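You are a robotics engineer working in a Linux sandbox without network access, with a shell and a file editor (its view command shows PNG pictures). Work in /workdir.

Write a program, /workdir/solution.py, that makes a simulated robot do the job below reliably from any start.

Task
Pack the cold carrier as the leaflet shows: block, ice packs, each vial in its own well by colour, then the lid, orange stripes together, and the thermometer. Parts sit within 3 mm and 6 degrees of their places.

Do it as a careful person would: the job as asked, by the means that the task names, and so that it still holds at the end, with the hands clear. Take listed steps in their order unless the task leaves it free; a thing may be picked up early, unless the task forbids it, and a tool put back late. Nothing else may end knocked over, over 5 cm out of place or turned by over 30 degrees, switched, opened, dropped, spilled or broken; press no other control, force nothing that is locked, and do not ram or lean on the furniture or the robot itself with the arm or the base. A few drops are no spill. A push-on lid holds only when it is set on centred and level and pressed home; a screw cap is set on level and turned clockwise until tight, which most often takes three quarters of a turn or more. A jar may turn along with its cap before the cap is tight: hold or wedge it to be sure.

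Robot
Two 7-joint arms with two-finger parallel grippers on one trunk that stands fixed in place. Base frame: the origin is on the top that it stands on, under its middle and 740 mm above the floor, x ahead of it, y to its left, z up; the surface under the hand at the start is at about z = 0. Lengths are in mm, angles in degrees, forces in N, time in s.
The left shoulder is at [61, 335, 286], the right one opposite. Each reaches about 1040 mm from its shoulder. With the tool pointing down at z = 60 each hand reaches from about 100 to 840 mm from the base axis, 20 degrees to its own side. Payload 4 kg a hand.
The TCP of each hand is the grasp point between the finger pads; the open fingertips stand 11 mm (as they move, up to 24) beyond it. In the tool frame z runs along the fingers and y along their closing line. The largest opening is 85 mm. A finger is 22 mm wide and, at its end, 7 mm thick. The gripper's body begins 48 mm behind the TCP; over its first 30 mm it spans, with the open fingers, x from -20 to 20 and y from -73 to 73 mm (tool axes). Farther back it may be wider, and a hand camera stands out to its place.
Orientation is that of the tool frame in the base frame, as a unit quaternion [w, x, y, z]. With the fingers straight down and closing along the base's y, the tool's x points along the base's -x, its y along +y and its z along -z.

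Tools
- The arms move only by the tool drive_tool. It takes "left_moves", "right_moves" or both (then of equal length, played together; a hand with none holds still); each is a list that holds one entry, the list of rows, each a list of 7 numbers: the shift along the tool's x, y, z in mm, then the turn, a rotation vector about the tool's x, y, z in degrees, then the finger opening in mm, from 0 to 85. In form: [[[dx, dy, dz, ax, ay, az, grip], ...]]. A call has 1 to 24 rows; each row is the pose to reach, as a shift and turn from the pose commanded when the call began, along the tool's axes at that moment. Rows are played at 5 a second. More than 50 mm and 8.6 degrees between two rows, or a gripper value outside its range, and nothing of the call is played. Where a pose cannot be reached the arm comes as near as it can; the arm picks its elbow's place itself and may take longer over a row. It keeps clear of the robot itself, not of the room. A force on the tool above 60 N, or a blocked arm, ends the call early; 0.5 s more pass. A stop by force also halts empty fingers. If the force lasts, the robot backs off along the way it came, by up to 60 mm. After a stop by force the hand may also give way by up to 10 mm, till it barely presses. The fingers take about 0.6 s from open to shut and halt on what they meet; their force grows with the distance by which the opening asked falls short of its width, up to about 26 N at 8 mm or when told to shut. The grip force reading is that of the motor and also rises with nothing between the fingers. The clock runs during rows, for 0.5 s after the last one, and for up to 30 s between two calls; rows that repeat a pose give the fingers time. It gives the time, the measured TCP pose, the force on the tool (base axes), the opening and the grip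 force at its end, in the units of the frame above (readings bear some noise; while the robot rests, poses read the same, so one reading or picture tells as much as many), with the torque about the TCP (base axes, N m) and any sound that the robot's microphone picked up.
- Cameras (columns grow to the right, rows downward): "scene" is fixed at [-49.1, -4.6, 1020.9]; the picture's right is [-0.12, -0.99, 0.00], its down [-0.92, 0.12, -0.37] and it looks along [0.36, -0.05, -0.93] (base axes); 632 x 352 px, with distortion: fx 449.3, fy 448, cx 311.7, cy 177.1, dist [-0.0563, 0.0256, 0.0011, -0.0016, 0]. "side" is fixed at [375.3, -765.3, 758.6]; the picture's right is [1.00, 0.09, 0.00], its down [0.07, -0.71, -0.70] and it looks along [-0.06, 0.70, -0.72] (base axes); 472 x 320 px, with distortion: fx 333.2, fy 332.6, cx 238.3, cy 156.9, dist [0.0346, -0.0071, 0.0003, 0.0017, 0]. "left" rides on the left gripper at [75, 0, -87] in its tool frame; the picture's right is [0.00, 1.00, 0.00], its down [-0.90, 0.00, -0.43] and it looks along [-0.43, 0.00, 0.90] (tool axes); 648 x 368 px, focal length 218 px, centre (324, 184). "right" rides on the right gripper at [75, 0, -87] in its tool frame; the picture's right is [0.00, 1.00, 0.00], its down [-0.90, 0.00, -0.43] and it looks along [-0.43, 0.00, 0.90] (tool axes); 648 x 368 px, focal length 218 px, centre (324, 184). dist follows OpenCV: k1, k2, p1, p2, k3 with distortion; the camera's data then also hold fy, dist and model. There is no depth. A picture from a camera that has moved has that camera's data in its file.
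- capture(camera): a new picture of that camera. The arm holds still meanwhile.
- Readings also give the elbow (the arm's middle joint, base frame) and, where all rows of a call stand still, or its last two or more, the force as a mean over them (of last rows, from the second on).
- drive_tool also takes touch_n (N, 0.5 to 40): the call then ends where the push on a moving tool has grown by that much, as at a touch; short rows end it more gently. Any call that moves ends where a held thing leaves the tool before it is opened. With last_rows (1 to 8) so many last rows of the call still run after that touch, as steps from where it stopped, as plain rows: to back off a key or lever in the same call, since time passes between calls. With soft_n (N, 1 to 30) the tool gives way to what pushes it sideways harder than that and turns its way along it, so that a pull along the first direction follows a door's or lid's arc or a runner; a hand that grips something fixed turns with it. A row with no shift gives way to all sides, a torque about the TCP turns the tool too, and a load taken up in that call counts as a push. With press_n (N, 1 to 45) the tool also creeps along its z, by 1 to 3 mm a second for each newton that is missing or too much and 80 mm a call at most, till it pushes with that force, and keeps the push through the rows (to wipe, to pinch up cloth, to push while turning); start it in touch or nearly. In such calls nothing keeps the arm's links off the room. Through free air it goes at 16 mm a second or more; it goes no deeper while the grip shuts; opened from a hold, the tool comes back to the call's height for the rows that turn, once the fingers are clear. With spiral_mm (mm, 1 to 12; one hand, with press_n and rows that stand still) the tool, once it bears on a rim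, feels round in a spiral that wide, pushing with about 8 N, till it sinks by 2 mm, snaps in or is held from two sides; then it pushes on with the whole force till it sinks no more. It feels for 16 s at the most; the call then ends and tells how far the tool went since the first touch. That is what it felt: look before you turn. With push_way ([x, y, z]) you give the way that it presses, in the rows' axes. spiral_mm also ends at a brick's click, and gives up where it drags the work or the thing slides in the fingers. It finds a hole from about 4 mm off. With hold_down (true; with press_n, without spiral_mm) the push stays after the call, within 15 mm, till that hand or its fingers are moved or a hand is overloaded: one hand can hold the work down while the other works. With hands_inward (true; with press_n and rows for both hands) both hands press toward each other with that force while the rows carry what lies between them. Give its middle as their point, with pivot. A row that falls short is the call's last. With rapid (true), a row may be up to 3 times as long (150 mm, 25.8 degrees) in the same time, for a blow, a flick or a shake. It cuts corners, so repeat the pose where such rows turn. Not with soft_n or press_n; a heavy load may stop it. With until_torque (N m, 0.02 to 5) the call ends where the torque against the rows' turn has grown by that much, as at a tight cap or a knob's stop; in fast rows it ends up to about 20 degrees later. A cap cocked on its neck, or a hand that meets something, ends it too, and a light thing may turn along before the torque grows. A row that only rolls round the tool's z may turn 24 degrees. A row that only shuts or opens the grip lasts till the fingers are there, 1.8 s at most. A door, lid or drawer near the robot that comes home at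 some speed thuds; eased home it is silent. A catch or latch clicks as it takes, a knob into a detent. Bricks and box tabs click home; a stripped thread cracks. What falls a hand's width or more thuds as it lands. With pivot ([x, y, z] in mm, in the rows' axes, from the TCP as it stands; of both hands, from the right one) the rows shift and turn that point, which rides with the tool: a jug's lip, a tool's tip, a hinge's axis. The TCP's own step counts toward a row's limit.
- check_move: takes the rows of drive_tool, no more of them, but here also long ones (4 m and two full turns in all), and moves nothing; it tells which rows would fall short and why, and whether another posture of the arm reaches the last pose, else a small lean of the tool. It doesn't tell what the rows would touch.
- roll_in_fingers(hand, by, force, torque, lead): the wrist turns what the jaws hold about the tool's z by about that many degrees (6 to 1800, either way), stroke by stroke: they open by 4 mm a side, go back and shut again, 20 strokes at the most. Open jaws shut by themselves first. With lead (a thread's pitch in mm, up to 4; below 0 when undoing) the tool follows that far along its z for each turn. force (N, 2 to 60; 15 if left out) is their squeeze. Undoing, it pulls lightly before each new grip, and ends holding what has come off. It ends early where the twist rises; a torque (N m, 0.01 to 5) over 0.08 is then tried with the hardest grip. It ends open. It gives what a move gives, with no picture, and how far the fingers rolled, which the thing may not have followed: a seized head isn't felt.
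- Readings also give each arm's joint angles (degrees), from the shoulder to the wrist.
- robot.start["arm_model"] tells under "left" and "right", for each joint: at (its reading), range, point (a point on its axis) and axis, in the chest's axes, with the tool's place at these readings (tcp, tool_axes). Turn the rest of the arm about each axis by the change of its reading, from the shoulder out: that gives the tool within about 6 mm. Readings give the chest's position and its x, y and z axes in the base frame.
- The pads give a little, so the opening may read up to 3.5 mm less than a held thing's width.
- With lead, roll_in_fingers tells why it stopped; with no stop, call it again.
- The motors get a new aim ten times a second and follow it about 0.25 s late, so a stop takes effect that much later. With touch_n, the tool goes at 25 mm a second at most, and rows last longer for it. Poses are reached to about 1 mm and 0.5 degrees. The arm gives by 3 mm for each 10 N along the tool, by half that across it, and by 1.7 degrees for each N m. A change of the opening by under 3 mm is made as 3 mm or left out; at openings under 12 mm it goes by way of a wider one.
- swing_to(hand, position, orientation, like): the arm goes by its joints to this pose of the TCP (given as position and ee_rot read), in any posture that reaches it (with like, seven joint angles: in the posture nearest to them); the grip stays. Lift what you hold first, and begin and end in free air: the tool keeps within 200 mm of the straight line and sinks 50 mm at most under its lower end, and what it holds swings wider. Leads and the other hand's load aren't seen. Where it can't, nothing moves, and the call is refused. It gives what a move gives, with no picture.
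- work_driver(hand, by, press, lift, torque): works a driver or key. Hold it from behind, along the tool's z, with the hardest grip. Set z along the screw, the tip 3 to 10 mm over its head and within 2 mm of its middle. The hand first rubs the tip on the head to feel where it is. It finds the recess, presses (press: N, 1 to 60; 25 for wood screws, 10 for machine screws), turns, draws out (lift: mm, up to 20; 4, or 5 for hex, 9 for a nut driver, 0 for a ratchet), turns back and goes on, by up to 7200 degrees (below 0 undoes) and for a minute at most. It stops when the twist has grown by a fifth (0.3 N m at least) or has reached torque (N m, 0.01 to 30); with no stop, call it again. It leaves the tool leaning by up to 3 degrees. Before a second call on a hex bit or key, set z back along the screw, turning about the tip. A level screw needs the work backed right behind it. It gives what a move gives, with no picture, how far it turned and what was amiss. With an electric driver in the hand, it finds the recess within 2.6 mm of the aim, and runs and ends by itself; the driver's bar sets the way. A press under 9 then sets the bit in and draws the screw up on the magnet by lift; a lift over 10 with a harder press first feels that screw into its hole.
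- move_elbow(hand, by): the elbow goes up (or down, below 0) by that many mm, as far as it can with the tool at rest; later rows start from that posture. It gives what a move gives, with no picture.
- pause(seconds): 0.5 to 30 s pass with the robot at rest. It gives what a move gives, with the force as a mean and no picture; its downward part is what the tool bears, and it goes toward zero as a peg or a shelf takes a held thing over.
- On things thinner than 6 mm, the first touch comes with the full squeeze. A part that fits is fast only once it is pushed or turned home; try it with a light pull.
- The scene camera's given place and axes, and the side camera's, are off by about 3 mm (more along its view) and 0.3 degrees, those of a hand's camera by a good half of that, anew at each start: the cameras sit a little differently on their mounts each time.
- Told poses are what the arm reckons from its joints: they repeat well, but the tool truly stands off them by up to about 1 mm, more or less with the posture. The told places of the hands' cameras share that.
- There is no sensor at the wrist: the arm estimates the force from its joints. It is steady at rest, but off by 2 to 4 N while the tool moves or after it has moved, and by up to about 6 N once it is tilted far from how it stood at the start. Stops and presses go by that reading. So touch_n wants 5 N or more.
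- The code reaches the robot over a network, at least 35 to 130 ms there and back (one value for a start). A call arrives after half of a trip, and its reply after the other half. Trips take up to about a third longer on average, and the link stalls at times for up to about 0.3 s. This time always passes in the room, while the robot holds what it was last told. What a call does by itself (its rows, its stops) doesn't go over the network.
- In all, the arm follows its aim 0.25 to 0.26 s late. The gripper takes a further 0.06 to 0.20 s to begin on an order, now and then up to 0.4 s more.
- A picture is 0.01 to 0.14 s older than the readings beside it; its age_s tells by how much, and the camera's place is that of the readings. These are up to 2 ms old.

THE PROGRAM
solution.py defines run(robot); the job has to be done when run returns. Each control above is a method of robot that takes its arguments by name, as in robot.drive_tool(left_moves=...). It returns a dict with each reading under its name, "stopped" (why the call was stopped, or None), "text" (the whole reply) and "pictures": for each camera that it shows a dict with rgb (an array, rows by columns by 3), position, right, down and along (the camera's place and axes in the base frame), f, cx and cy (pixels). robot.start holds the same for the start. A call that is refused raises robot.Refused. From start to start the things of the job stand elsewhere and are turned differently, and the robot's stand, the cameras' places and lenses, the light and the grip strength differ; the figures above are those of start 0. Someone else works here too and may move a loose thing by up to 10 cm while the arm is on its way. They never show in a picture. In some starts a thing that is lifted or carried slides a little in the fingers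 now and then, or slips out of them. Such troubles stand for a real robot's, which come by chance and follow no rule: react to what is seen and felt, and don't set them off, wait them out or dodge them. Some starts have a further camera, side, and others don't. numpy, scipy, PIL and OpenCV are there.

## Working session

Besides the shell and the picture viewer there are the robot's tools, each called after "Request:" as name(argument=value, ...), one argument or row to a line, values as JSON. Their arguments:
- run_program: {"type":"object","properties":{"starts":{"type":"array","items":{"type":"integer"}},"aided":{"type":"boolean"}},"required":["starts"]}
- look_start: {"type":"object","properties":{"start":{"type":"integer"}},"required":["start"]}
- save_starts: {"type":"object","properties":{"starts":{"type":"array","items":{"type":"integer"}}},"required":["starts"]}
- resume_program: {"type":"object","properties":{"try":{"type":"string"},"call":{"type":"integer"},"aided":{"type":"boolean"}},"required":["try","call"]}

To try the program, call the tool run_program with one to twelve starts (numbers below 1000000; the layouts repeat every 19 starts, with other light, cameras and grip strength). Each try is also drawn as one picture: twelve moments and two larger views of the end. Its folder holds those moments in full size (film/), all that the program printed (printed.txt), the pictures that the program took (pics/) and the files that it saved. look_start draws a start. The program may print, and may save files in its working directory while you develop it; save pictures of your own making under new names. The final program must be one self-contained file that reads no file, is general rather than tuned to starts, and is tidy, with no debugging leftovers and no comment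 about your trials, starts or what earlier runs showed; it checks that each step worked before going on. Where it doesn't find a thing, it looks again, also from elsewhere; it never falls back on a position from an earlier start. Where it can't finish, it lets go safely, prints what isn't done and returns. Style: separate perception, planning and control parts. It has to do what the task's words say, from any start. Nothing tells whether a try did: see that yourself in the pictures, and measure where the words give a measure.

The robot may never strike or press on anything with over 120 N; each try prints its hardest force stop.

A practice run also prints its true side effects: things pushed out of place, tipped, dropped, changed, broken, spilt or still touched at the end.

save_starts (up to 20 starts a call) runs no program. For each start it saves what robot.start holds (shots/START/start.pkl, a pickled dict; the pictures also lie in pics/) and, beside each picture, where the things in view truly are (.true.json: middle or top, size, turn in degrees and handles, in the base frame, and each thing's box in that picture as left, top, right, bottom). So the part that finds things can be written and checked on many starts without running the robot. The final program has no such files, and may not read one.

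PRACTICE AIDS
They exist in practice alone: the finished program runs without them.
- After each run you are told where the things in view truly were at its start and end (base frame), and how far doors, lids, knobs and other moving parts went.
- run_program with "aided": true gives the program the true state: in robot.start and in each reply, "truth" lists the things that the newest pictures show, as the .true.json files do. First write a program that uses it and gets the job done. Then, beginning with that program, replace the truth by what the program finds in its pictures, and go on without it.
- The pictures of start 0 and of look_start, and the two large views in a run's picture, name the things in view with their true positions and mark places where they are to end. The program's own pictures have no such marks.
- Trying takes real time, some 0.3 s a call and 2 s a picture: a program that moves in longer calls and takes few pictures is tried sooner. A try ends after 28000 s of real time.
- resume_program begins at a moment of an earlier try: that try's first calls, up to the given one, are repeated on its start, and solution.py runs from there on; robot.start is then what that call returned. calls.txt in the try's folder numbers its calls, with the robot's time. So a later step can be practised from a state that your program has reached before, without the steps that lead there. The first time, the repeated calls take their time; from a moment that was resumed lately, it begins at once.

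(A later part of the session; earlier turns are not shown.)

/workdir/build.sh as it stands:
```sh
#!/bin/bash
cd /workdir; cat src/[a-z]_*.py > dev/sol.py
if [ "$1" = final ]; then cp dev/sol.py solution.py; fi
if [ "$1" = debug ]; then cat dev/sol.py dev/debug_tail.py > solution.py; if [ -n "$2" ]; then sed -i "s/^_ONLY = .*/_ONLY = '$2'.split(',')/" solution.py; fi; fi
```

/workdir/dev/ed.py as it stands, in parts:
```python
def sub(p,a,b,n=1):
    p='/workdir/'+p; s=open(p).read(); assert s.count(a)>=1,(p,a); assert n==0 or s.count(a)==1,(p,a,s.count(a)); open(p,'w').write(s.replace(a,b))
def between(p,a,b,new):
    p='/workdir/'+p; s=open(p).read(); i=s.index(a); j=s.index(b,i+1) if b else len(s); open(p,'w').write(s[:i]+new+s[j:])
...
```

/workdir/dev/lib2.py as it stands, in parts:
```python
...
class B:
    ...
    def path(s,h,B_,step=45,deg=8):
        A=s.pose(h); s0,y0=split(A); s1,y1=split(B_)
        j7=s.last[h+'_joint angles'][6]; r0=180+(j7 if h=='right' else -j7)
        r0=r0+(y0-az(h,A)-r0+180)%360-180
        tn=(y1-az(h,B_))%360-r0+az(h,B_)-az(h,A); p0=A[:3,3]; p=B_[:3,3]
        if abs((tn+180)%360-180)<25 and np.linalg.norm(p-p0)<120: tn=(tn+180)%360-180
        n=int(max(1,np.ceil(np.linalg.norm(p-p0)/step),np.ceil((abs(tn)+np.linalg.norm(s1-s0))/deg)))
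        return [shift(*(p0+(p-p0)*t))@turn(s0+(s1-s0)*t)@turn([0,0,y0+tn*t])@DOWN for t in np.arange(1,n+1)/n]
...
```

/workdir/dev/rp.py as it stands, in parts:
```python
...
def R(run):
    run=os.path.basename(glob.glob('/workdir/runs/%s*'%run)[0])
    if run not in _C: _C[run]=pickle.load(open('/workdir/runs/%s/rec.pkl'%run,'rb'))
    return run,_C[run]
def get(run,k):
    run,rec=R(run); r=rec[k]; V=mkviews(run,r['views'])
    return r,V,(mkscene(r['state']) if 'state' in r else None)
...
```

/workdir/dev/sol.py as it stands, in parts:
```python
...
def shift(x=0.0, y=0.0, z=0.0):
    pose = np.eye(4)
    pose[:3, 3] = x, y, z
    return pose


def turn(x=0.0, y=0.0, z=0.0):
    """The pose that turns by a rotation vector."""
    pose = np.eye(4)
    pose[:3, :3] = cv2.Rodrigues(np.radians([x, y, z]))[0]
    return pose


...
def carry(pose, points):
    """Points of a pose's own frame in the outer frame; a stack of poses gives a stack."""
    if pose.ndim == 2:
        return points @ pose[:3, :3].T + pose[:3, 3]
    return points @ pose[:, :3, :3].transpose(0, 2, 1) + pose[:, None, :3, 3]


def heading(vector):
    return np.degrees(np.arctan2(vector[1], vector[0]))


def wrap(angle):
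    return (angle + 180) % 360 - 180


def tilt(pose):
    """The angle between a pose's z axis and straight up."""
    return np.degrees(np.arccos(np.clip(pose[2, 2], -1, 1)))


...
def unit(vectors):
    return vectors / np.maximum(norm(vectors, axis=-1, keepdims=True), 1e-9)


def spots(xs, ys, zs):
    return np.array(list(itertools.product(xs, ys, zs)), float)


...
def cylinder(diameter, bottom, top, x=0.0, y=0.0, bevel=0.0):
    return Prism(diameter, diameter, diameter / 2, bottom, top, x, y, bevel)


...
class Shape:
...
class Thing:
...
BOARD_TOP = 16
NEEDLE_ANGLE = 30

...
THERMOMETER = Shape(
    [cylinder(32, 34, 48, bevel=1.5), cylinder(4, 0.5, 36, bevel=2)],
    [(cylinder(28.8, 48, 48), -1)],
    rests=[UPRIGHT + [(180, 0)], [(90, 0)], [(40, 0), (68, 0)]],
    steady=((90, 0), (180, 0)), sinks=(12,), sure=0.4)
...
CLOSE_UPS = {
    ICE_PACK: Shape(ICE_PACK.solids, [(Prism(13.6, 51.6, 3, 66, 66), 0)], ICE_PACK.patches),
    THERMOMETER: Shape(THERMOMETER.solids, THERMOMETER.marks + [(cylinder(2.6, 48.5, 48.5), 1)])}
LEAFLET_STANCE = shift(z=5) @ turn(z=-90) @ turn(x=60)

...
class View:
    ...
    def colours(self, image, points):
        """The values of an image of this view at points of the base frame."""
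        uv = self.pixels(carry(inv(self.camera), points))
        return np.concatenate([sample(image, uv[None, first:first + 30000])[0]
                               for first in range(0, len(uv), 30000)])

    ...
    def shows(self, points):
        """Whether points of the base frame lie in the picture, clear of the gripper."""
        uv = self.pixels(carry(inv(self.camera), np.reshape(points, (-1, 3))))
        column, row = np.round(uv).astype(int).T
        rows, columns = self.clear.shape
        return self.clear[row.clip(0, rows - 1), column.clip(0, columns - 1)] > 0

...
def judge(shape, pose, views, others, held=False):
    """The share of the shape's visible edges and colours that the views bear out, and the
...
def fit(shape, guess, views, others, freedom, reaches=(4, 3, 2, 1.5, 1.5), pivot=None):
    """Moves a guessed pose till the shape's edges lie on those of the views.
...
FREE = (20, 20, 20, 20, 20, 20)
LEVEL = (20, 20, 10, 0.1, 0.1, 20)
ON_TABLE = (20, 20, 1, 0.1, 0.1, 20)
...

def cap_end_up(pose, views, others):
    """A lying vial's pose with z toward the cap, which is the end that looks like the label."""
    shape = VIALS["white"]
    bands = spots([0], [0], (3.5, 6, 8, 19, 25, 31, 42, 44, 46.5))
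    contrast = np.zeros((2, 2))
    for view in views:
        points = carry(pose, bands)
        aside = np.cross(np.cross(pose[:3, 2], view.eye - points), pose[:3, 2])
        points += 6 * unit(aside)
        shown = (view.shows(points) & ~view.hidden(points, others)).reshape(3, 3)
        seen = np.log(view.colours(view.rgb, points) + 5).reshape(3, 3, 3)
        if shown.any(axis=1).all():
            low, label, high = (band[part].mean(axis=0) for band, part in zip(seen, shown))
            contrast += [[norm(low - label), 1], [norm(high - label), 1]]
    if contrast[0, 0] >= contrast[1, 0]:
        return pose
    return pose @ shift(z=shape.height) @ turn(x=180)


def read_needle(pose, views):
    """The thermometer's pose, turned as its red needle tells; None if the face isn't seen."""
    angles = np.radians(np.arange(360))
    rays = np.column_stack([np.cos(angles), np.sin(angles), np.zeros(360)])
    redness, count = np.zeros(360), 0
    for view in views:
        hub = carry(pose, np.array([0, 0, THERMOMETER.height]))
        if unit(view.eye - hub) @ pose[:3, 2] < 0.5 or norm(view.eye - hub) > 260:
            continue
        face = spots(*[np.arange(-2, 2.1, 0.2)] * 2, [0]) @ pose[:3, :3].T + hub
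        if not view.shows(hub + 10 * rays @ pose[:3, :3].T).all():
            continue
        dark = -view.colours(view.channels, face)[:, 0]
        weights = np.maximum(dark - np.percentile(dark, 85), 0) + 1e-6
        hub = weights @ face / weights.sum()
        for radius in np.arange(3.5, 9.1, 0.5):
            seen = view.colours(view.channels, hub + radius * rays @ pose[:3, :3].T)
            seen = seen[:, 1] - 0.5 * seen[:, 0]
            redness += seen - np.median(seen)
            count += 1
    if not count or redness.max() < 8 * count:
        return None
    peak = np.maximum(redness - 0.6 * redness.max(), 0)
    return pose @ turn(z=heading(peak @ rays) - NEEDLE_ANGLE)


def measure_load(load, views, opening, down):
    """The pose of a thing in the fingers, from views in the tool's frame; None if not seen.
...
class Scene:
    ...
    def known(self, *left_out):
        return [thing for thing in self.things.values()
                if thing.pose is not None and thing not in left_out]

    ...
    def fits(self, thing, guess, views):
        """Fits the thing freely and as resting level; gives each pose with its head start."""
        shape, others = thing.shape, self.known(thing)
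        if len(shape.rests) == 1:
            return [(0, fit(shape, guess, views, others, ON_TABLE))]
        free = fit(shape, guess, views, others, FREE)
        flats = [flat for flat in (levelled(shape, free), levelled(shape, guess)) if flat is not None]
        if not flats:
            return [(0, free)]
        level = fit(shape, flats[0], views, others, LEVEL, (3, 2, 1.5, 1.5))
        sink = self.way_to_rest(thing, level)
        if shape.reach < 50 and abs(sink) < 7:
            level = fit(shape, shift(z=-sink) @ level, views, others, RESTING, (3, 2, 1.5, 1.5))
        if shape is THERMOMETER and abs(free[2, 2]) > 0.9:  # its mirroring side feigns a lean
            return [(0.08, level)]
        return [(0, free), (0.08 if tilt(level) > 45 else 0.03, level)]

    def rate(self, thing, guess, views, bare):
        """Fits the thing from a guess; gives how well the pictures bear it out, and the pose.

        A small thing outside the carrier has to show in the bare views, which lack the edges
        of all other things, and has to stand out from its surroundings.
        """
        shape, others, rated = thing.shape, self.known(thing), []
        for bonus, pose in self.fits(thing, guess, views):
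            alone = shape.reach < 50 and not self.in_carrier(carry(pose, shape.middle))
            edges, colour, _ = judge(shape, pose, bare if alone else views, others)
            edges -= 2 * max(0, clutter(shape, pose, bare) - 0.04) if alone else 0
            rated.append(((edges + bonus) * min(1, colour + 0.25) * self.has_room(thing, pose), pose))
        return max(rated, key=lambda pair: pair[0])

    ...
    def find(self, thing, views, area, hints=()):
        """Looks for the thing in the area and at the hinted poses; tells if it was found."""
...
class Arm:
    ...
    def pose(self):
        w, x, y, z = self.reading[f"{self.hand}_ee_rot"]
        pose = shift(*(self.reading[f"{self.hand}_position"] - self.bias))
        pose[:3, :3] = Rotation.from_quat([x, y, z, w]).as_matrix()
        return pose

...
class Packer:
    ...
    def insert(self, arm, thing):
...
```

```bash
cd /workdir && cat dev/debug_tail.py dev/rp.py dev/ed.py dev/fe.py dev/lg.sh
```

```text
# ---------------------------------------------------------------- debugging (not in the final file)
import pickle as _pk, time as _time, traceback as _tb
_G = dict(n=0, t=0.0, truth=[], rec=[], log=None, cap=None, cpu=0.0)
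_ONLY = []
_CLS = {"base": "cold carrier base", "block": "cold block", "lid": "cold carrier lid", "thermometer": "dial thermometer"}


def _log(*a):
    print(*a, file=_G["log"], flush=True)


def _d(T):
    return '(%.1f,%.1f,%.1f l%.0f y%.0f)' % (*T[:3, 3], np.degrees(np.arccos(np.clip(-T[2, 2], -1, 1))), heading(-T[:, 0]))


def _vs_truth(name, shape, pose):
    m = carry(pose, shape.middle)
    s = '[%.1f,%.1f,%.1f t%.1f y%.1f]' % (*m, tilt(pose), heading(pose[:, 0]))
    cls = _CLS.get(name, "frozen vial" if "vial" in name else "ice pack" if "ice" in name else None)
    c = [t for t in _G["truth"] if t["name"] == cls and "centre" in t]
    if c:
        t = min(c, key=lambda t: norm(m - t["centre"]))
        e = m - t["centre"]
        s += ' err(%.1f,%.1f,%.1f) true t%s y%s' % (*e, t.get("tilt"), t.get("yaw"))
    return s


class _Spy:
    def __init__(self, robot):
        self.robot, self.start, self.Refused = robot, robot.start, robot.Refused

    def __getattr__(self, name):
        f = getattr(self.robot, name)

        def call(**k):
            _G["n"] += 1
            try:
                r = f(**k)
            except self.Refused as e:
                _log('  #%d %s REFUSED %s' % (_G["n"], name, str(e)[:200]))
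                raise
            if r.get("truth") is not None:
                _G["truth"] = r["truth"]
            if name == "capture":
                _G["cap"] = (_G["n"], k["camera"])
            elif name == "check_move":
                if "fall short" in r["text"]:
                    _log('  #%d check: %s' % (_G["n"], r["text"][:260].replace("\n", " ")))
            else:
                h = k.get("hand") or ("left" if "left_moves" in k else "right")
                rows = k.get(h + "_moves", [[[0] * 7]])[0]
                w, x, y, z = r[h + "_ee_rot"]
                T = shift(*r[h + "_position"]); T[:3, :3] = Rotation.from_quat([x, y, z, w]).as_matrix()
                opts = {a: b for a, b in k.items() if "moves" not in a and a != "push_way"}
                known = ("time_s", "stopped", "text", "pictures", "truth", "chest", "left joints", "right joints")
                extra = {a: b for a, b in r.items() if not a.startswith(("left_", "right_") + known)}
                _G["t"] = r["time_s"]
                _log('  #%d %.0fs %s%s n%d %s g%.0f w%.1f F%s j%s %s%s%s' % (
                    _G["n"], r["time_s"], h[0], '' if name == 'drive_tool' else ' ' + name, len(rows), _d(T), rows[-1][6], r[h + "_gripper_width"],
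                    np.round(r[h + "_ft_force"]).astype(int).tolist(), np.round(r[h + "_joint angles"]).astype(int).tolist(),
                    opts or '', ' STOP ' + str(r["stopped"]).replace('the force on the tool changed by as much as was asked','touch').split('; the commanded')[0].replace('stopped in ','')[:160] if r["stopped"] else '', ' ' + str(extra)[:300] if extra else ''))
            return r
        return call


def _wrap(cls, name, after=None, before=None):
    f = getattr(cls, name)

    def g(*a, **k):
        memo = before(*a, **k) if before else None
        r = f(*a, **k)
        if after:
            after(r, memo, *a, **k)
        return r
    setattr(cls, name, g)


def _desc(views):
    return [dict(cap=v.cap, camera=v.camera, opening=v.opening_, distance=v.distance, load=getattr(v, "load_", None)) for v in views]


def _state(scene):
    return {n: (None if t.pose is None else t.pose.copy(), t.shape is VIAL_BOARD, t.turn_known, t.doubtful, list(t.refuted)) for n, t in scene.things.items()}


def _view_init(r, memo, self, picture, camera, opening):
    self.cap, self.opening_ = picture.get("cap"), opening


def _past(r, memo, self, load):
    r.load_ = (load.name, load.pose)


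def _pic(r, memo, self):
    r[0]["cap"] = _G["cap"]


def _find_before(self, thing, views, area, hints=()):
    _G["rec"].append(dict(kind="find", n=_G["n"], name=thing.name, state=_state(self), views=_desc(views), area=area, hints=list(hints), truth=_G["truth"]))
    _G["rated"] = []
    return _time.process_time()


def _rate(r, memo, self, thing, guess, views, bare):
    _G.setdefault("rated", []).append(r)


def _find(r, memo, self, thing, views, area, hints=()):
    R = sorted(_G["rated"], key=lambda p: -p[0])
    best = R[0]
    other = max([s for s, p in R if norm(carry(p, thing.shape.middle) - carry(best[1], thing.shape.middle)) > 5] or [0])
    hint = _G["rated"][0][0] if hints else 0
    _log('find[%d] %s %s %.2f/%.2f hint %.2f %s %s%s %.1fs' % (
        len(_G["rec"]) - 1, thing.name, 'ok' if r else 'NOT FOUND', best[0], other, hint, _vs_truth(thing.name, thing.shape, thing.pose if r else best[1]),
        'DOUBT ' if r and thing.doubtful else '', 'needle %.1f' % self.needle_error() if r and thing.turn_known else '', _time.process_time() - memo))


def _block(r, memo, self, views):
    _log('block', _vs_truth("block", BLOCK, self.things["block"].pose), 'vs seat %.2f %.2f' % apart(self.things["block"].pose, self.seat("block")))


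_measure_load = measure_load


def measure_load(load, views, opening, down):
    _G["rec"].append(dict(kind="load", n=_G["n"], name=load.name, pose=load.pose, views=_desc(views), opening=opening, truth=_G["truth"], tool=_G["tool"]))
    t = _time.process_time()
    pose = _measure_load(load, views, opening, down)
    sc = measure_load.scores if hasattr(measure_load, "scores") else ((0,), (0,))
    if pose is None:
        _log('load[%d] NOT SEEN %.2f %.2f' % (len(_G["rec"]) - 1, sc[0][0], sc[1][0]))
    else:
        _log('load[%d] kept %.2f slid %.2f foot moved %s turn %s %s %.1fs' % (len(_G["rec"]) - 1, sc[0][0], sc[1][0], np.round(pose[:3, 3] - load.pose[:3, 3], 1),
             np.round(rotation_vector(pose @ inv(load.pose)), 1), _vs_truth(load.name, load.shape, _G["tool"] @ pose), _time.process_time() - t))
    return pose


def _look(r, memo, self):
    _G["tool"] = r[1]


def _say(label):
    def before(self, *a, **k):
        _log('== %s %s' % (label, ' '.join(x.name if isinstance(x, Thing) else x.hand if isinstance(x, Arm) else
             'c%.0f pick%s place%s o%d/%d' % (x.cost, _d(x.pick), _d(x.place), x.opening, x.release) if isinstance(x, Transfer) else '' for x in a)))
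    return before


def _lined(r, memo, self, *a):
    _log('   place', _d(r.place))


def _mishap_init(self, *a):
    Exception.__init__(self, *a)
    _log('!! MISHAP', *a)


_run = run


def run(robot):
    _G["log"] = open("log.txt", "w")
    _G["truth"] = robot.start.get("truth") or []
    _wrap(View, "__init__", _view_init); _wrap(View, "past", _past); _wrap(Arm, "take_picture", _pic); _wrap(Arm, "look", _look)
    _wrap(Scene, "find", _find, _find_before); _wrap(Scene, "rate", _rate); _wrap(Scene, "refine_block", _block)
    for n in ("carry_out", "pick", "insert", "set_down", "let_go", "verify", "recover", "seek", "inspect", "leave"):
        _wrap(Packer, n, None, _say(n))
    _wrap(Packer, "line_up", _lined)
    Mishap.__init__ = _mishap_init
    if _ONLY:
        _undone = Packer.undone
        Packer.undone = lambda self: [n for n in _undone(self) if n in _ONLY]
    try:
        _run(_Spy(robot))
    except BaseException:
        _log(_tb.format_exc())
        print(_tb.format_exc()[-600:])
    finally:
        _pk.dump(_G["rec"], open("rec.pkl", "wb"))
        print("calls", _G["n"], "time", _G["t"], "cpu %.0f" % _time.process_time())
import sys; sys.path.insert(0,'/workdir/dev')
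import pickle, json, glob, os, time
from sol import *
import sol
from tv import draw, crop
_C={}
def picture(run,cap):
    n,h=cap; d='/workdir/runs/%s/'%run
    if ('p',run) not in _C:
        caps=[int(l.split()[0]) for l in open(d+'calls.txt') if 'capture' in l]
        fs=sorted((f[:-4] for f in glob.glob(d+'pics/*.png') if not os.path.basename(f).startswith('000')),key=lambda f:int(os.path.basename(f).split('_')[0]))
        _C['p',run]=dict(zip(caps[-len(fs):],fs))
    f=_C['p',run][n]
    p=json.load(open(f+'.json')); p['rgb']=cv2.imread(f+'.png')[:,:,::-1].copy(); return p
def shape_of(name): return Scene().things[name].shape
def mkviews(run,descs):
    out=[]
    for d in descs:
        v=View(picture(run,d['cap']),d['camera'],d['opening']); v.distance=d['distance']; v.cap=d['cap']
        if d['load']: v=v.past(Thing(d['load'][0],shape_of(d['load'][0]),d['load'][1]))
        out.append(v)
    return out
def mkscene(state):
    S=Scene()
    for n,(p,vb,tk,db,rf) in state.items():
        t=S.things[n]; t.pose,t.turn_known,t.doubtful,t.refuted=p,tk,db,list(rf)
        if vb: t.shape=VIAL_BOARD
    return S
def R(run):
    run=os.path.basename(glob.glob('/workdir/runs/%s*'%run)[0])
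    if run not in _C: _C[run]=pickle.load(open('/workdir/runs/%s/rec.pkl'%run,'rb'))
    return run,_C[run]
def get(run,k):
    run,rec=R(run); r=rec[k]; V=mkviews(run,r['views'])
    return r,V,(mkscene(r['state']) if 'state' in r else None)
def tile(ims,cols):
    h=max(i.shape[0] for i in ims); w=max(i.shape[1] for i in ims); rows=-(-len(ims)//cols)
    out=np.zeros((rows*h,cols*w,3),'u1')
    for k,i in enumerate(ims): out[k//cols*h:k//cols*h+i.shape[0],k%cols*w:k%cols*w+i.shape[1]]=i
    return out
if __name__=='__main__':
    # rp.py run k k k : redo finds/loads and draw
    ims=[]
    for k in map(int,sys.argv[2:]):
        r,V,S=get(sys.argv[1],k)
        if r['kind']=='find':
            th=S.things[r['name']]; ok=S.find(th,V,r['area'],r['hints']); sc,p=max(S.rated,key=lambda q:q[0]); T=Thing(th.name,th.shape,p); O=S.known(th)
            print(k,r['name'],ok,round(sc,2),np.round(judge(th.shape,p,V,O),2),np.round(judge(th.shape,p,[v.without(O) for v in V],O),2))
        else:
            T=Thing(r['name'],shape_of(r['name']),r['pose']); p=measure_load(T,V,r['opening'],-r['tool'][2,:3]); O=[]
            print(k,r['name'],[round(s[0],2) for s in measure_load.scores])
            if p is not None: T.pose=p
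        for v in V[-4:]:
            if v.shows(T.middle).any() or r['kind']=='load': ims.append(crop(v,T,O,330))
    cv2.imwrite('/workdir/view/rp.png',tile(ims,4))
def sub(p,a,b,n=1):
    p='/workdir/'+p; s=open(p).read(); assert s.count(a)>=1,(p,a); assert n==0 or s.count(a)==1,(p,a,s.count(a)); open(p,'w').write(s.replace(a,b))
def between(p,a,b,new):
    p='/workdir/'+p; s=open(p).read(); i=s.index(a); j=s.index(b,i+1) if b else len(s); open(p,'w').write(s[:i]+new+s[j:])
A,B,C,D,E,F,G=['src/'+n+'.py' for n in('a_geometry','b_things','c_perception','d_scene','e_planning','f_control','g_job')]
"""Replays the close finds of small things in runs; prints outliers and rms by kind."""
from rp import *
import collections
CLS={"base":"cold carrier base","block":"cold block","lid":"cold carrier lid","thermometer":"dial thermometer"}
st=collections.defaultdict(list); only=os.environ.get('ONLY','vial,ice,therm').split(',')
for pat in sys.argv[1:]:
  for d in sorted(glob.glob('/workdir/runs/%s*'%pat)):
    if not os.path.exists(d+'/rec.pkl'): continue
    run,rec=R(os.path.basename(d))
    for k,r in enumerate(rec):
        if r['kind']!='find' or len(r['views'])>5 or not any(o in r['name'] for o in only): continue
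        n=r['name']; cls=CLS.get(n,'frozen vial' if 'vial' in n else 'ice pack')
        tr=[t for t in r['truth'] if t['name']==cls and 'centre' in t]
        if not tr: continue
        r,V,S=get(run,k); th=S.things[n]
        ok=S.find(th,V,r['area'],r['hints']); sc,p=max(S.rated,key=lambda q:q[0])
        if ok: p=th.pose
        m=carry(p,np.array([0,0,{'frozen vial':25,'ice pack':33,'dial thermometer':24}.get(cls,th.shape.middle[2])]))
        t=min(tr,key=lambda t:norm(m-t['centre'])); e=m-t['centre']; st[cls].append(e)
        if norm(e)>2.6 or not ok or th.doubtful: print(run,k,n,len(V),ok,'%.2f'%sc,'err',e.round(1),'tilt %.0f'%tilt(p),t.get('tilt'),flush=True)
for c,e in st.items(): e=np.array(e); e=e[norm(e,axis=1)<6]; print(c,len(e),'rms',np.sqrt((e**2).mean(0)).round(2))
#!/bin/bash
# compact log: drop plain moves
f=$(ls -d /workdir/runs/$1* | head -1)/log.txt
grep -v '^  #[0-9]* [0-9]*s [lr] n[0-9]* ([^)]*) g[0-9]* w[0-9.]* F\[[^]]*\] j\[[^]]*\] *$' $f | grep -v "touch_n': 9} *$" | sed 's/ j\[[^]]*\]//' | cut -c1-${2:-200}
```

```bash
cd /workdir/dev && export OMP_NUM_THREADS=1 OPENBLAS_NUM_THREADS=1 && (cd .. && ./build.sh) && cat th1.py | head -40; ./lg.sh 018_start90 170 | tail -32; python rp.py 018_start90 69 70 71
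```

```text
"""Replays all thermometer finds/loads of the runs given."""
from rp import *
for pat in sys.argv[1:]:
  for d in sorted(glob.glob('/workdir/runs/%s*'%pat)):
    if not os.path.exists(d+'/rec.pkl'): continue
    run,rec=R(os.path.basename(d)); n=0
    for k,r in enumerate(rec):
        if r['name']!='thermometer' or r['kind']!='find': continue
        n+=1
        if n>5: break
        r,V,S=get(run,k); th=S.things['thermometer']
        tr=[t for t in r['truth'] if t['name']=='dial thermometer']
        if not tr: continue
        ok=S.find(th,V,r['area'],r['hints']); sc,p=max(S.rated,key=lambda q:q[0]); m=carry(p,THERMOMETER.middle)
        other=max([s for s,q in S.rated if norm(carry(q,THERMOMETER.middle)-m)>5] or [0])
        print(run,k,len(V),'%.2f/%.2f'%(sc,other),'err',(carry(p,np.array([0,0,24.]))-tr[0]['centre']).round(1),'tilt %.0f'%tilt(p),tr[0]['tilt'])
== insert left lid
load[63] kept 0.44 slid 0.66 foot moved [-0.  0.  4.] turn [0.  0.  0.1] [189.5,149.2,148.5 t0.3 y99.7] err(0.5,0.2,-0.5) true t0 y100.0 0.2s
find[64] base ok 0.54/0.22 hint 0.54 [191.2,149.4,26.5 t0.2 y99.5] err(2.2,0.4,0.5) true t0 y99.0  0.7s
   place (191.1,149.8,143.3 l0 y100)
  #334 448s l n14 (190.5,148.8,166.5 l0 y100) g0 w16.0 F[1, -2, -2] {'touch_n': 7}
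  #335 449s l n4 (191.1,148.6,158.1 l0 y100) g0 w16.0 F[3, -1, -1] {'touch_n': 7}
  #336 450s l n10 (191.7,149.2,153.4 l0 y100) g0 w16.0 F[-1, -2, 0] {'touch_n': 7} STOP row 4 (left hand): touch
  #337 452s l n6 (190.6,149.2,148.5 l0 y99) g0 w16.0 F[1, -2, -2] {'press_n': 12}
  #338 458s l n6 (185.9,149.5,144.3 l1 y99) g0 w16.0 F[3, -2, 1] {'press_n': 12, 'spiral_mm': 4} STOP row 6 (left hand): it sank and bears again, or is held from two side
  #339 460s l n6 (187.3,149.4,143.3 l1 y99) g0 w16.0 F[8, 4, 18] {'press_n': 20}
  #340 462s l n6 (187.1,149.4,143.4 l1 y99) g0 w16.0 F[6, 0, 5] {'press_n': 4}
== let_go left 
== verify left lid
find[65] lid ok 0.77/0.00 hint 0.77 [188.3,150.3,88.3 t0.0 y99.4] err(0.3,0.3,-0.7) true t0 y99.0  0.2s
== carry_out thermometer
== inspect right thermometer 
find[66] thermometer ok 0.80/0.37 hint 0.80 [361.9,-183.7,26.8 t0.0 y-87.8] err(-0.1,-0.7,-1.2) true t0 y-90.0 needle 172.8 1.5s
== pick right thermometer c40 pick(361.9,-183.7,62.5 l0 y-163) place(145.6,200.0,137.9 l0 y24) o54/46
== insert right thermometer
load[67] kept 0.53 slid 0.53 foot moved [-0.6  0.  -0.7] turn [ 0.  -0.9  0. ] [146.7,200.1,162.9 t1.0 y99.5] err(0.7,0.1,-0.1) true t0 y97.0 0.2s
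find[68] lid ok 0.78/0.12 hint 0.78 [188.2,149.8,89.1 t0.1 y99.5] err(0.2,-0.2,0.1) true t0 y99.0  1.7s
   place (145.5,199.5,137.8 l1 y26)
  #368 500s r n5 (145.2,199.7,185.3 l1 y25) g0 w31.6 F[1, -1, 0] {'touch_n': 7}
  #369 502s r n4 (144.5,199.3,176.3 l1 y26) g0 w31.6 F[0, 0, -1] {'touch_n': 7}
  #370 506s r n18 (145.5,199.6,136.2 l1 y26) g0 w31.6 F[2, 0, 1] {'touch_n': 7} STOP row 17 (right hand): touch
== let_go right 
== verify right thermometer
find[69] lid ok 0.75/0.12 hint 0.75 [188.0,149.7,88.9 t0.0 y99.5] err(0.0,-0.3,-0.1) true t0 y99.0  1.1s
find[70] thermometer NOT FOUND 0.22/0.00 hint 0.22 [147.0,202.2,102.8 t0.1 y99.6] err(2.0,2.2,0.8) true t0 y99.0  0.1s
find[71] thermometer ok 0.37/0.37 hint 0.22 [30.1,322.9,14.9 t90.0 y31.2] err(-114.9,122.9,-87.1) true t0 y99.0 DOUBT  4.1s
== carry_out thermometer
== leave 
69 lid True 0.82 [7.20000e-01 9.90000e-01 2.12925e+03] [4.00000e-01 9.90000e-01 2.12925e+03]
70 thermometer False 0.24 [1.4000e-01 1.0000e+00 5.6311e+02] [2.0000e-02 1.0000e+00 5.6311e+02]
71 thermometer True 0.37 [3.4000e-01 1.0000e+00 4.9575e+02] [3.4000e-01 1.0000e+00 4.9575e+02]
```

View /workdir/view/rp.png

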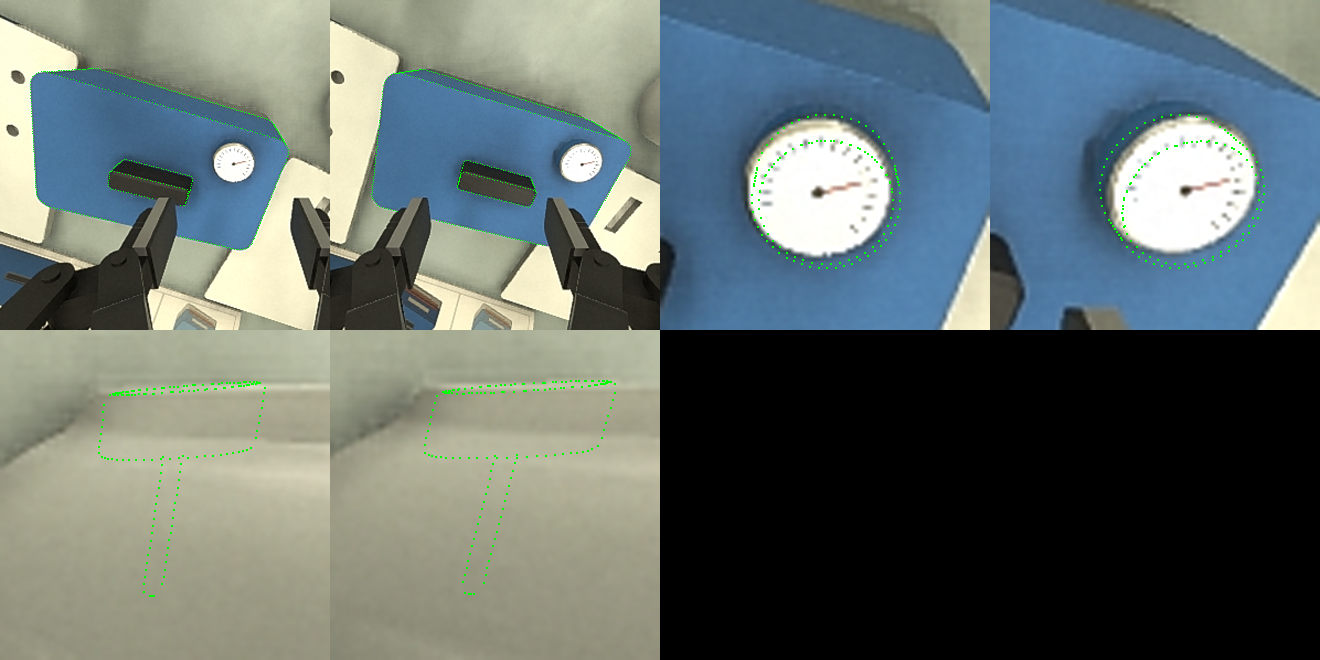

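```bash
cd /workdir/dev && export OMP_NUM_THREADS=1 OPENBLAS_NUM_THREADS=1 && (ONLY=therm python fe.py 016 017 018 > /tmp/before.txt 2>&1 &) ; sleep 3; cat > /tmp/e1.py <<'EOF'
import sys; sys.path.insert(0,'/workdir/dev')
from ed import *
sub(B,'''LEAFLET_STANCE =''','''# A thermometer that stands face up: its side mirrors what is round it and shows no lower rim.
DIAL = Shape(THERMOMETER.solids, CLOSE_UPS[THERMOMETER].marks, seams=(34,))
LEAFLET_STANCE =''')
sub(D,'''def cap_end_up(''','''def appearance(shape, pose):
    """The shape whose edges are to be looked for at that pose."""
    return DIAL if shape is THERMOMETER and tilt(pose) < 14 else shape


def cap_end_up(''')
sub(D,'''        shape, others = thing.shape, self.known(thing)
        if len(shape.rests) == 1:
            return [(0, fit(shape, guess, views, others, ON_TABLE))]
        free = fit(shape, guess, views, others, FREE)
''','''        shape, others = appearance(thing.shape, guess), self.known(thing)
        if len(thing.shape.rests) == 1:
            return [(0, fit(shape, guess, views, others, ON_TABLE))]
        free = guess if shape is DIAL else fit(shape, guess, views, others, FREE)
''')
sub(D,'''        level = fit(shape, flats[0], views, others, LEVEL, (3, 2, 1.5, 1.5))
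''','''        shape = appearance(shape, flats[0])
        level = fit(shape, flats[0], views, others, LEVEL, (3, 2, 1.5, 1.5))
''')
sub(D,'''        if shape is THERMOMETER and abs(free[2, 2]) > 0.9:''','''        if thing.shape is THERMOMETER and abs(free[2, 2]) > 0.9:''')
sub(D,'''            edges, colour, _ = judge(shape, pose, bare if alone else views, others)
''','''            edges, colour, _ = judge(appearance(shape, pose), pose, bare if alone else views, others)
''')
EOF
python /tmp/e1.py && (cd .. && ./build.sh) && ONLY=therm python fe.py 016 017 018; echo before; cat /tmp/before.txt
```

```text
016_start2 75 thermometer 2 True 0.38 err [-0.6 -0.  -0.5] tilt 90 90
018_start88 78 thermometer 2 False 0.10 err [-18.5   1.9 -20.2] tilt 0 66
018_start88 79 thermometer 2 True 0.41 err [ 0.7 -4.6 -1. ] tilt 69 66
018_start88 86 thermometer 2 True 0.62 err [-1.2 -2.3 -0.9] tilt 0 0
018_start88 87 thermometer 2 True 0.62 err [-0.8 -2.6 -0.9] tilt 0 0
018_start94 74 thermometer 2 True 0.58 err [ 2.5  0.5 -0.8] tilt 0 0
dial thermometer 55 rms [0.69 1.15 0.84]
before
016_start2 75 thermometer 2 True 0.38 err [-0.6 -0.  -0.5] tilt 90 90
018_start88 78 thermometer 2 False 0.11 err [-18.4   1.8 -20.2] tilt 0 66
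018_start88 79 thermometer 2 True 0.41 err [ 0.7 -4.6 -1. ] tilt 69 66
018_start90 70 thermometer 2 False 0.24 err [2.  2.2 0.6] tilt 0 0
018_start90 71 thermometer 2 True 0.37 err [-114.7  123.1  -87.1] tilt 90 0
018_start94 72 thermometer 2 False 0.26 err [ 5.   1.  -0.8] tilt 0 0
018_start94 73 thermometer 2 True 0.44 err [93.8 91.5 24. ] tilt 90 0
```

```bash
cd /workdir/dev && export OMP_NUM_THREADS=1 OPENBLAS_NUM_THREADS=1 && python rp.py 018_start88 86 87 && cp ../view/rp.png /tmp/a.png && python rp.py 018_start94 72 74 && python -c "
import cv2,numpy as np
cv2.imwrite('/workdir/view/rp.png',np.vstack([cv2.imread('/tmp/a.png'),cv2.imread('/workdir/view/rp.png')]))"; ./lg.sh 018_start88 150 | grep -E 'find\[8[4-9]'; ./lg.sh 018_start94 150 | grep -E 'find\[7[0-9]'
```

```text
86 thermometer True 0.62 [4.2000e-01 1.0000e+00 5.7657e+02] [7.0000e-02 1.0000e+00 5.7657e+02]
87 thermometer True 0.62 [4.2000e-01 1.0000e+00 5.5077e+02] [9.0000e-02 1.0000e+00 5.5077e+02]
72 thermometer True 0.6 [4.2000e-01 1.0000e+00 5.4966e+02] [1.0000e-01 1.0000e+00 5.4966e+02]
74 thermometer True 0.58 [  0.44   1.   439.26] [2.9000e-01 1.0000e+00 4.3926e+02]
find[84] lid ok 0.71/0.32 hint 0.71 [429.2,186.2,87.9 t0.1 y176.4] err(0.2,-1.8,-1.1) true t0 y177.0  1.6s
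find[85] lid ok 0.72/0.14 hint 0.72 [429.8,186.0,87.4 t0.1 y176.5] err(0.8,-1.0,-1.6) true t0 y177.0  1.3s
find[86] thermometer ok 0.44/0.00 hint 0.44 [372.3,156.5,101.3 t0.0 y52.3] err(0.3,-0.5,-0.7) true t0 y51.0 needle -124.2 0.2s
find[87] thermometer ok 0.42/0.42 hint 0.42 [371.6,156.8,101.3 t0.1 y52.2] err(-0.4,-0.2,-0.7) true t0 y51.0 needle -124.3 1.7s
find[88] lid ok 0.71/0.18 hint 0.71 [429.9,186.8,87.8 t0.1 y176.4] err(0.9,-0.2,-1.2) true t0 y177.0  1.0s
find[89] thermometer ok 0.44/0.00 hint 0.44 [371.6,155.7,101.7 t0.0 y175.6] err(-0.4,-1.3,-0.3) true t0 y175.0 needle -0.8 0.1s
find[70] thermometer ok 0.58/0.39 hint 0.56 [275.7,149.5,103.8 t0.0 y-86.3] err(-0.3,-0.5,1.8) true t0 y-87.0 needle 89.1 0.9s
find[71] lid ok 0.75/0.14 hint 0.75 [329.2,189.7,87.5 t0.0 y-175.3] err(0.2,0.7,-1.5) true t0 y-175.0  1.1s
find[72] thermometer NOT FOUND 0.24/0.00 hint 0.24 [281.0,151.0,101.5 t0.1 y-175.4] err(5.0,1.0,-0.5) true t0 y-176.0  0.1s
find[73] thermometer ok 0.44/0.38 hint 0.24 [369.6,241.7,126.0 t90.0 y-52.9] err(93.6,91.7,24.0) true t0 y-176.0  2.8s
find[74] thermometer ok 0.53/0.40 hint 0.07 [278.5,150.4,101.5 t0.0 y-178.8] err(2.5,0.4,-0.5) true t0 y-176.0 needle -3.5 2.0s
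find[75] thermometer ok 0.50/0.43 hint 0.50 [275.5,149.8,101.5 t0.1 y-174.8] err(-0.5,-0.2,-0.5) true t0 y-176.0 needle 0.5 1.1s
```

View /workdir/view/rp.png

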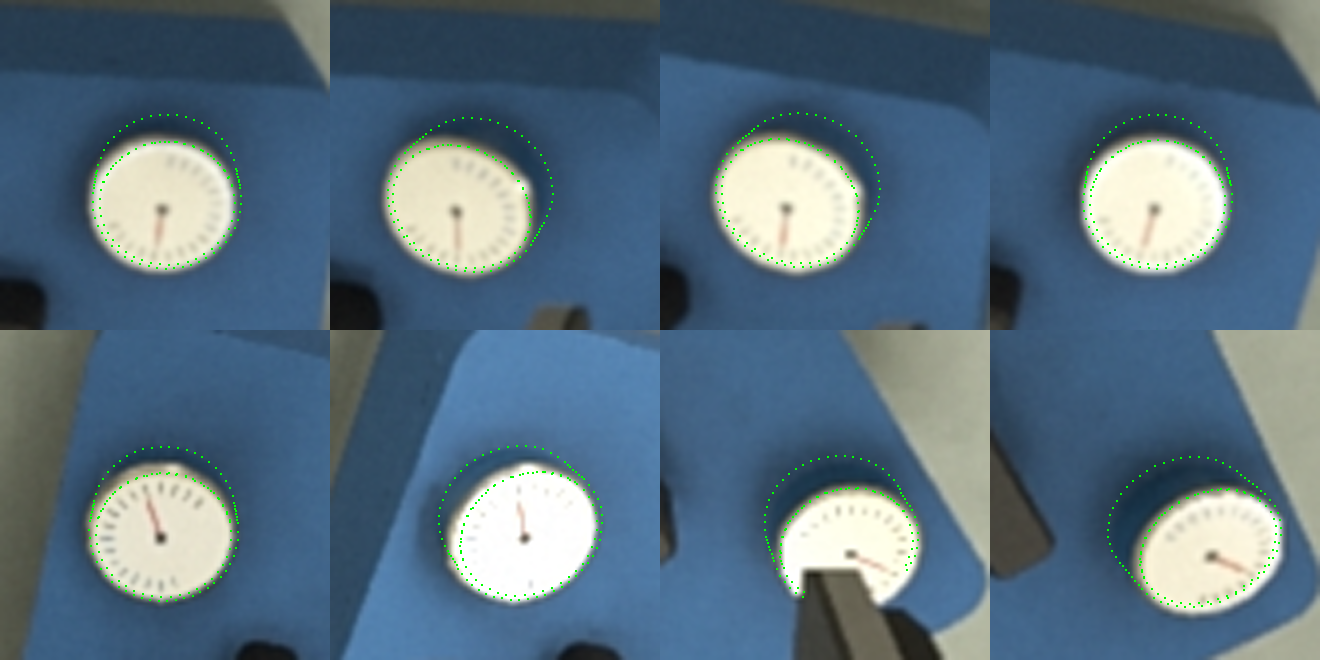

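```bash
cd /workdir/dev && export OMP_NUM_THREADS=1 OPENBLAS_NUM_THREADS=1 && cat > /tmp/e2.py <<'EOF'
import sys; sys.path.insert(0,'/workdir/dev')
from ed import *
between(D,'def read_needle(','def measure_load(','''def read_dial(pose, views):
    """The thermometer's pose, centred on its dark hub and turned as its red needle tells; None
    if the face isn't seen."""
    angles = np.radians(np.arange(360))
    rays = np.column_stack([np.cos(angles), np.sin(angles), np.zeros(360)])
    face = spots(*[np.arange(-4, 4.1, 0.2)] * 2, [HUB_HEIGHT])
    hubs, redness = [], []
    for view in views:
        sight = view.eye - carry(pose, face.mean(axis=0))
        if (unit(sight) @ pose[:3, 2] < 0.5 or norm(sight) > 260
                or not view.shows(carry(pose, face.mean(axis=0) + 10 * rays)).all()):
            continue
        dark = -view.colours(view.channels, carry(pose, face))[:, 0]
        weights = np.maximum(dark - np.percentile(dark, 96), 0) + 1e-6
        hubs.append(weights @ face / weights.sum())
        for radius in np.arange(3.5, 9.1, 0.5):
            seen = view.colours(view.channels, carry(pose, hubs[-1] + radius * rays))
            seen = seen[:, 1] - 0.5 * seen[:, 0]
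            redness.append(seen - np.median(seen))
    if not hubs or np.mean(redness, axis=0).max() < 8:
        return None
    peak = np.mean(redness, axis=0)
    peak = np.maximum(peak - 0.6 * peak.max(), 0)
    return pose @ shift(*np.mean(hubs, axis=0)[:2]) @ turn(z=heading(peak @ rays) - NEEDLE_ANGLE)


''')
sub(D,'read_needle(','read_dial(')
sub(G,'read_needle(','read_dial(')
sub(B,'NEEDLE_ANGLE = 30','HUB_HEIGHT, NEEDLE_ANGLE = 48.5, 30')
sub(B,'''    THERMOMETER: Shape(THERMOMETER.solids, THERMOMETER.marks + [(cylinder(2.6, 48.5, 48.5), 1)])}''','''    THERMOMETER: Shape(THERMOMETER.solids,
                       THERMOMETER.marks + [(cylinder(2.6, HUB_HEIGHT, HUB_HEIGHT), 1)])}''')
EOF
python /tmp/e2.py && (cd .. && ./build.sh) && cat > th2.py <<'EOF'
"""Thermometer: centre and needle errors of finds and loads."""
from rp import *
for pat in sys.argv[1:]:
  for d in sorted(glob.glob('/workdir/runs/%s*'%pat)):
    if not os.path.exists(d+'/rec.pkl'): continue
    run,rec=R(os.path.basename(d))
    for k,r in enumerate(rec):
        if r['name']!='thermometer' or len(r['views'])>5: continue
        tr=[t for t in r['truth'] if t['name']=='dial thermometer']
        if not tr or tr[0]['tilt']>60: continue
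        t=tr[0]; r,V,S=get(run,k)
        e=lambda p:(carry(p,np.array([0,0,24.]))-t['centre']).round(1)
        if r['kind']=='find':
            th=S.things['thermometer']; ok=S.find(th,V,r['area'],r['hints']); sc,p=max(S.rated,key=lambda q:q[0])
            other=max([s for s,q in S.rated if norm(carry(q,THERMOMETER.middle)-carry(p,THERMOMETER.middle))>6] or [0])
            print(run[:3],run[9:],k,'find %.2f/%.2f'%(sc,other),e(p),e(th.pose),'yaw %.1f'%wrap(heading(th.pose[:,0])-t['yaw']) if th.turn_known else '-',t['tilt'])
        else:
            p=measure_load(Thing('thermometer',THERMOMETER,r['pose']),V,r['opening'],-r['tool'][2,:3])
            if p is None: print(run,k,'load none'); continue
            q=read_dial(p,V)
            print(run[:3],run[9:],k,'LOAD',e(r['tool']@p),'-' if q is None else (e(r['tool']@q).tolist(),round(float(wrap(heading((r['tool']@q)[:,0])-t['yaw'])),1)),'t%.0f'%tilt(r['tool']@p),t['tilt'])
EOF
python th2.py 016 017 > /tmp/a.txt & python th2.py 018 > /tmp/b.txt; wait; cat /tmp/a.txt /tmp/b.txt
```

```text
016 2 68 LOAD [-0.5 -1.7 -1.1] ([-0.3, -2.0, -1.1], 1.5) t3 0
016 2 71 find 0.62/0.00 [-0.2 -1.7 -0.4] [-0.  -1.5 -0.4] yaw 1.8 0
016 2 72 find 0.60/0.55 [ 1.6 -2.  -0.4] [-0.  -1.5 -0.4] yaw 1.8 0
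016 2 73 find 0.52/0.44 [-0.4 -1.8 -0.4] [ 0.3 -1.4 -0.4] yaw 1.8 0
016 2 74 find 0.57/0.39 [-0.  -1.4 -0.4] [ 0.2 -0.9 -0.4] yaw 1.0 0
016 2 78 LOAD [ 0.8 -2.2 -0.5] - t0 2
016 2 80 LOAD [ 0.1 -0.9 -1.6] - t0 3
016 2 82 LOAD [-0.3 -1.5 -1. ] - t0 3
016 2 85 find 0.74/0.00 [-0.3 -0.4 -0.1] [-0.3 -0.4 -0.1] - 0
016 3 70 LOAD [ 1.1 -1.4 -1.1] - t7 1
016 3 73 find 0.74/0.00 [-0.  -0.3  0.7] [-0.  -0.3  0.7] - 0
017 10 66 LOAD [-1.6  1.6 -1.3] ([-2.0, 2.3, -1.3], 0.7) t3 0
017 10 69 find 0.64/0.00 [-0.   0.8  1.4] [-0.1  0.4  1.4] yaw 0.7 0
017 10 70 find 0.69/0.42 [-0.1 -1.1  1.3] [ 0.2 -1.2  1.3] yaw 0.1 0
017 10 72 find 0.68/0.00 [-0.8  0.4 -0.3] [-0.2  0.4 -0.3] yaw 1.9 0
017 11 75 LOAD [ 0.7 -0.2 -0.4] - t0 1
017 11 78 find 0.81/0.00 [-0.   0.2  0.1] [-0.6  0.5  0.1] yaw 1.6 0
017 13 66 find 0.92/0.46 [-0.4 -0.2 -1. ] [-0.6 -0.2 -1. ] yaw 0.7 0
017 13 67 LOAD [ 0.4 -0.6 -0.3] ([1.3, -0.9, -0.3], -0.7) t2 0
017 13 70 find 0.77/0.00 [1.  0.  0.6] [0.6 0.1 0.6] yaw 0.9 0
017 4 78 find 0.85/0.49 [ 0.1 -0.9 -0.5] [ 0.1 -0.8 -0.5] yaw 1.6 0
017 4 79 LOAD [ 1.1 -0.2 -0.3] ([1.2, -0.2, -0.3], 1.3) t1 0
017 4 82 find 0.73/0.00 [ 0.4 -0.5  0. ] [0.9 0.  0. ] yaw 1.9 0
017 9 68 LOAD [-0.2  0.5 -0.1] - t0 2
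017 9 71 find 0.71/0.00 [-0.6 -0.8  0.4] [-1.  -0.7  0.4] yaw 1.2 0
017 9 72 find 0.74/0.53 [-1.4 -1.6  0.4] [-1.1 -1.3  0.4] yaw 1.3 0
017 9 74 find 0.73/0.00 [-1.  -1.2 -0.2] [-0.6 -0.9 -0.2] yaw 0.4 0
018 88 74 find 0.59/0.35 [ 0.3 -0.9  0.5] [ 0.4 -1.1  0.7] yaw 1.7 41
018 88 75 LOAD [-2.1 -0.4 -0. ] ([-3.2, 0.0, 0.1], 6.4) t5 4
018 88 81 LOAD [-0.5 -0.7 -1. ] - t0 1
018 88 83 LOAD [-0.1 -0.4 -0.2] - t1 1
018 88 86 find 0.62/0.00 [-1.2 -2.3 -0.9] [-0.2 -1.4 -0.9] yaw 1.3 0
018 88 87 find 0.62/0.46 [-0.8 -2.6 -0.9] [-0.3 -1.3 -0.9] yaw 1.2 0
018 88 89 find 0.54/0.00 [-0.3 -1.3 -0.5] [ 0.  -0.9 -0.5] yaw 0.6 0
018 90 66 find 0.89/0.37 [-0.2 -0.8 -1.4] [ 0.1 -0.6 -1.4] yaw 2.2 0
018 90 67 LOAD [ 0.7  0.1 -0.4] ([0.7, 0.1, -0.4], 1.3) t1 0
018 90 70 find 0.68/0.00 [-0.7 -0.9  0.6] [-0.2 -0.6  0.6] yaw 1.1 0
018 90 71 find 0.68/0.37 [-0.7 -0.9  0.6] [-0.2 -0.6  0.6] yaw 1.1 0
018 92 73 LOAD [ 0.8 -0.4 -0.6] ([1.1, -0.6, -0.6], 1.9) t3 1
018 92 76 find 0.72/0.00 [ 0.6 -1.   1.5] [ 0.6 -0.7  1.5] yaw 2.0 0
018 93 64 find 0.88/0.39 [-0.5  0.3 -1.1] [-0.4  0.1 -1.1] yaw 0.8 0
018 93 65 LOAD [-0.5 -1.1 -0.4] ([0.5, -1.6, -0.4], 3.8) t2 1
018 93 68 find 0.68/0.00 [ 0.2 -0.3  0.9] [ 0.7 -0.2  0.9] yaw 1.2 0
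018 94 66 LOAD [0.3 0.2 1.8] ([1.0, -0.6, 1.8], 1.6) t1 1
018 94 69 find 0.76/0.00 [-0.3  0.2  1.6] [-0.7  0.3  1.6] yaw 0.1 0
018 94 70 find 0.74/0.48 [ 0.3 -0.9  1.6] [ 0.2 -0.5  1.6] yaw 0.7 0
018 94 72 find 0.60/0.00 [-0.2  1.2 -0.8] [ 0.2  0.6 -0.8] yaw 1.6 0
018 94 73 find 0.60/0.42 [-0.2  1.2 -0.8] [ 0.2  0.6 -0.8] yaw 1.6 0
018 94 74 find 0.58/0.40 [ 2.5  0.5 -0.8] [ 0.2  0.4 -0.8] yaw 1.0 0
018 94 75 find 0.64/0.46 [-0.3 -0.3 -0.8] [ 0.2  0.3 -0.8] yaw 1.3 0
018 96 64 find 0.82/0.38 [-0.4 -0.1 -0.8] [-0.7  0.3 -0.8] yaw 1.2 0
018 96 65 LOAD [-1.1  0.2  0. ] ([-1.2, 0.2, 0.0], 1.2) t1 0
018 96 68 find 0.69/0.00 [-0.7  0.3 -0.1] [-0.9  0.8 -0.1] yaw 1.0 0
```

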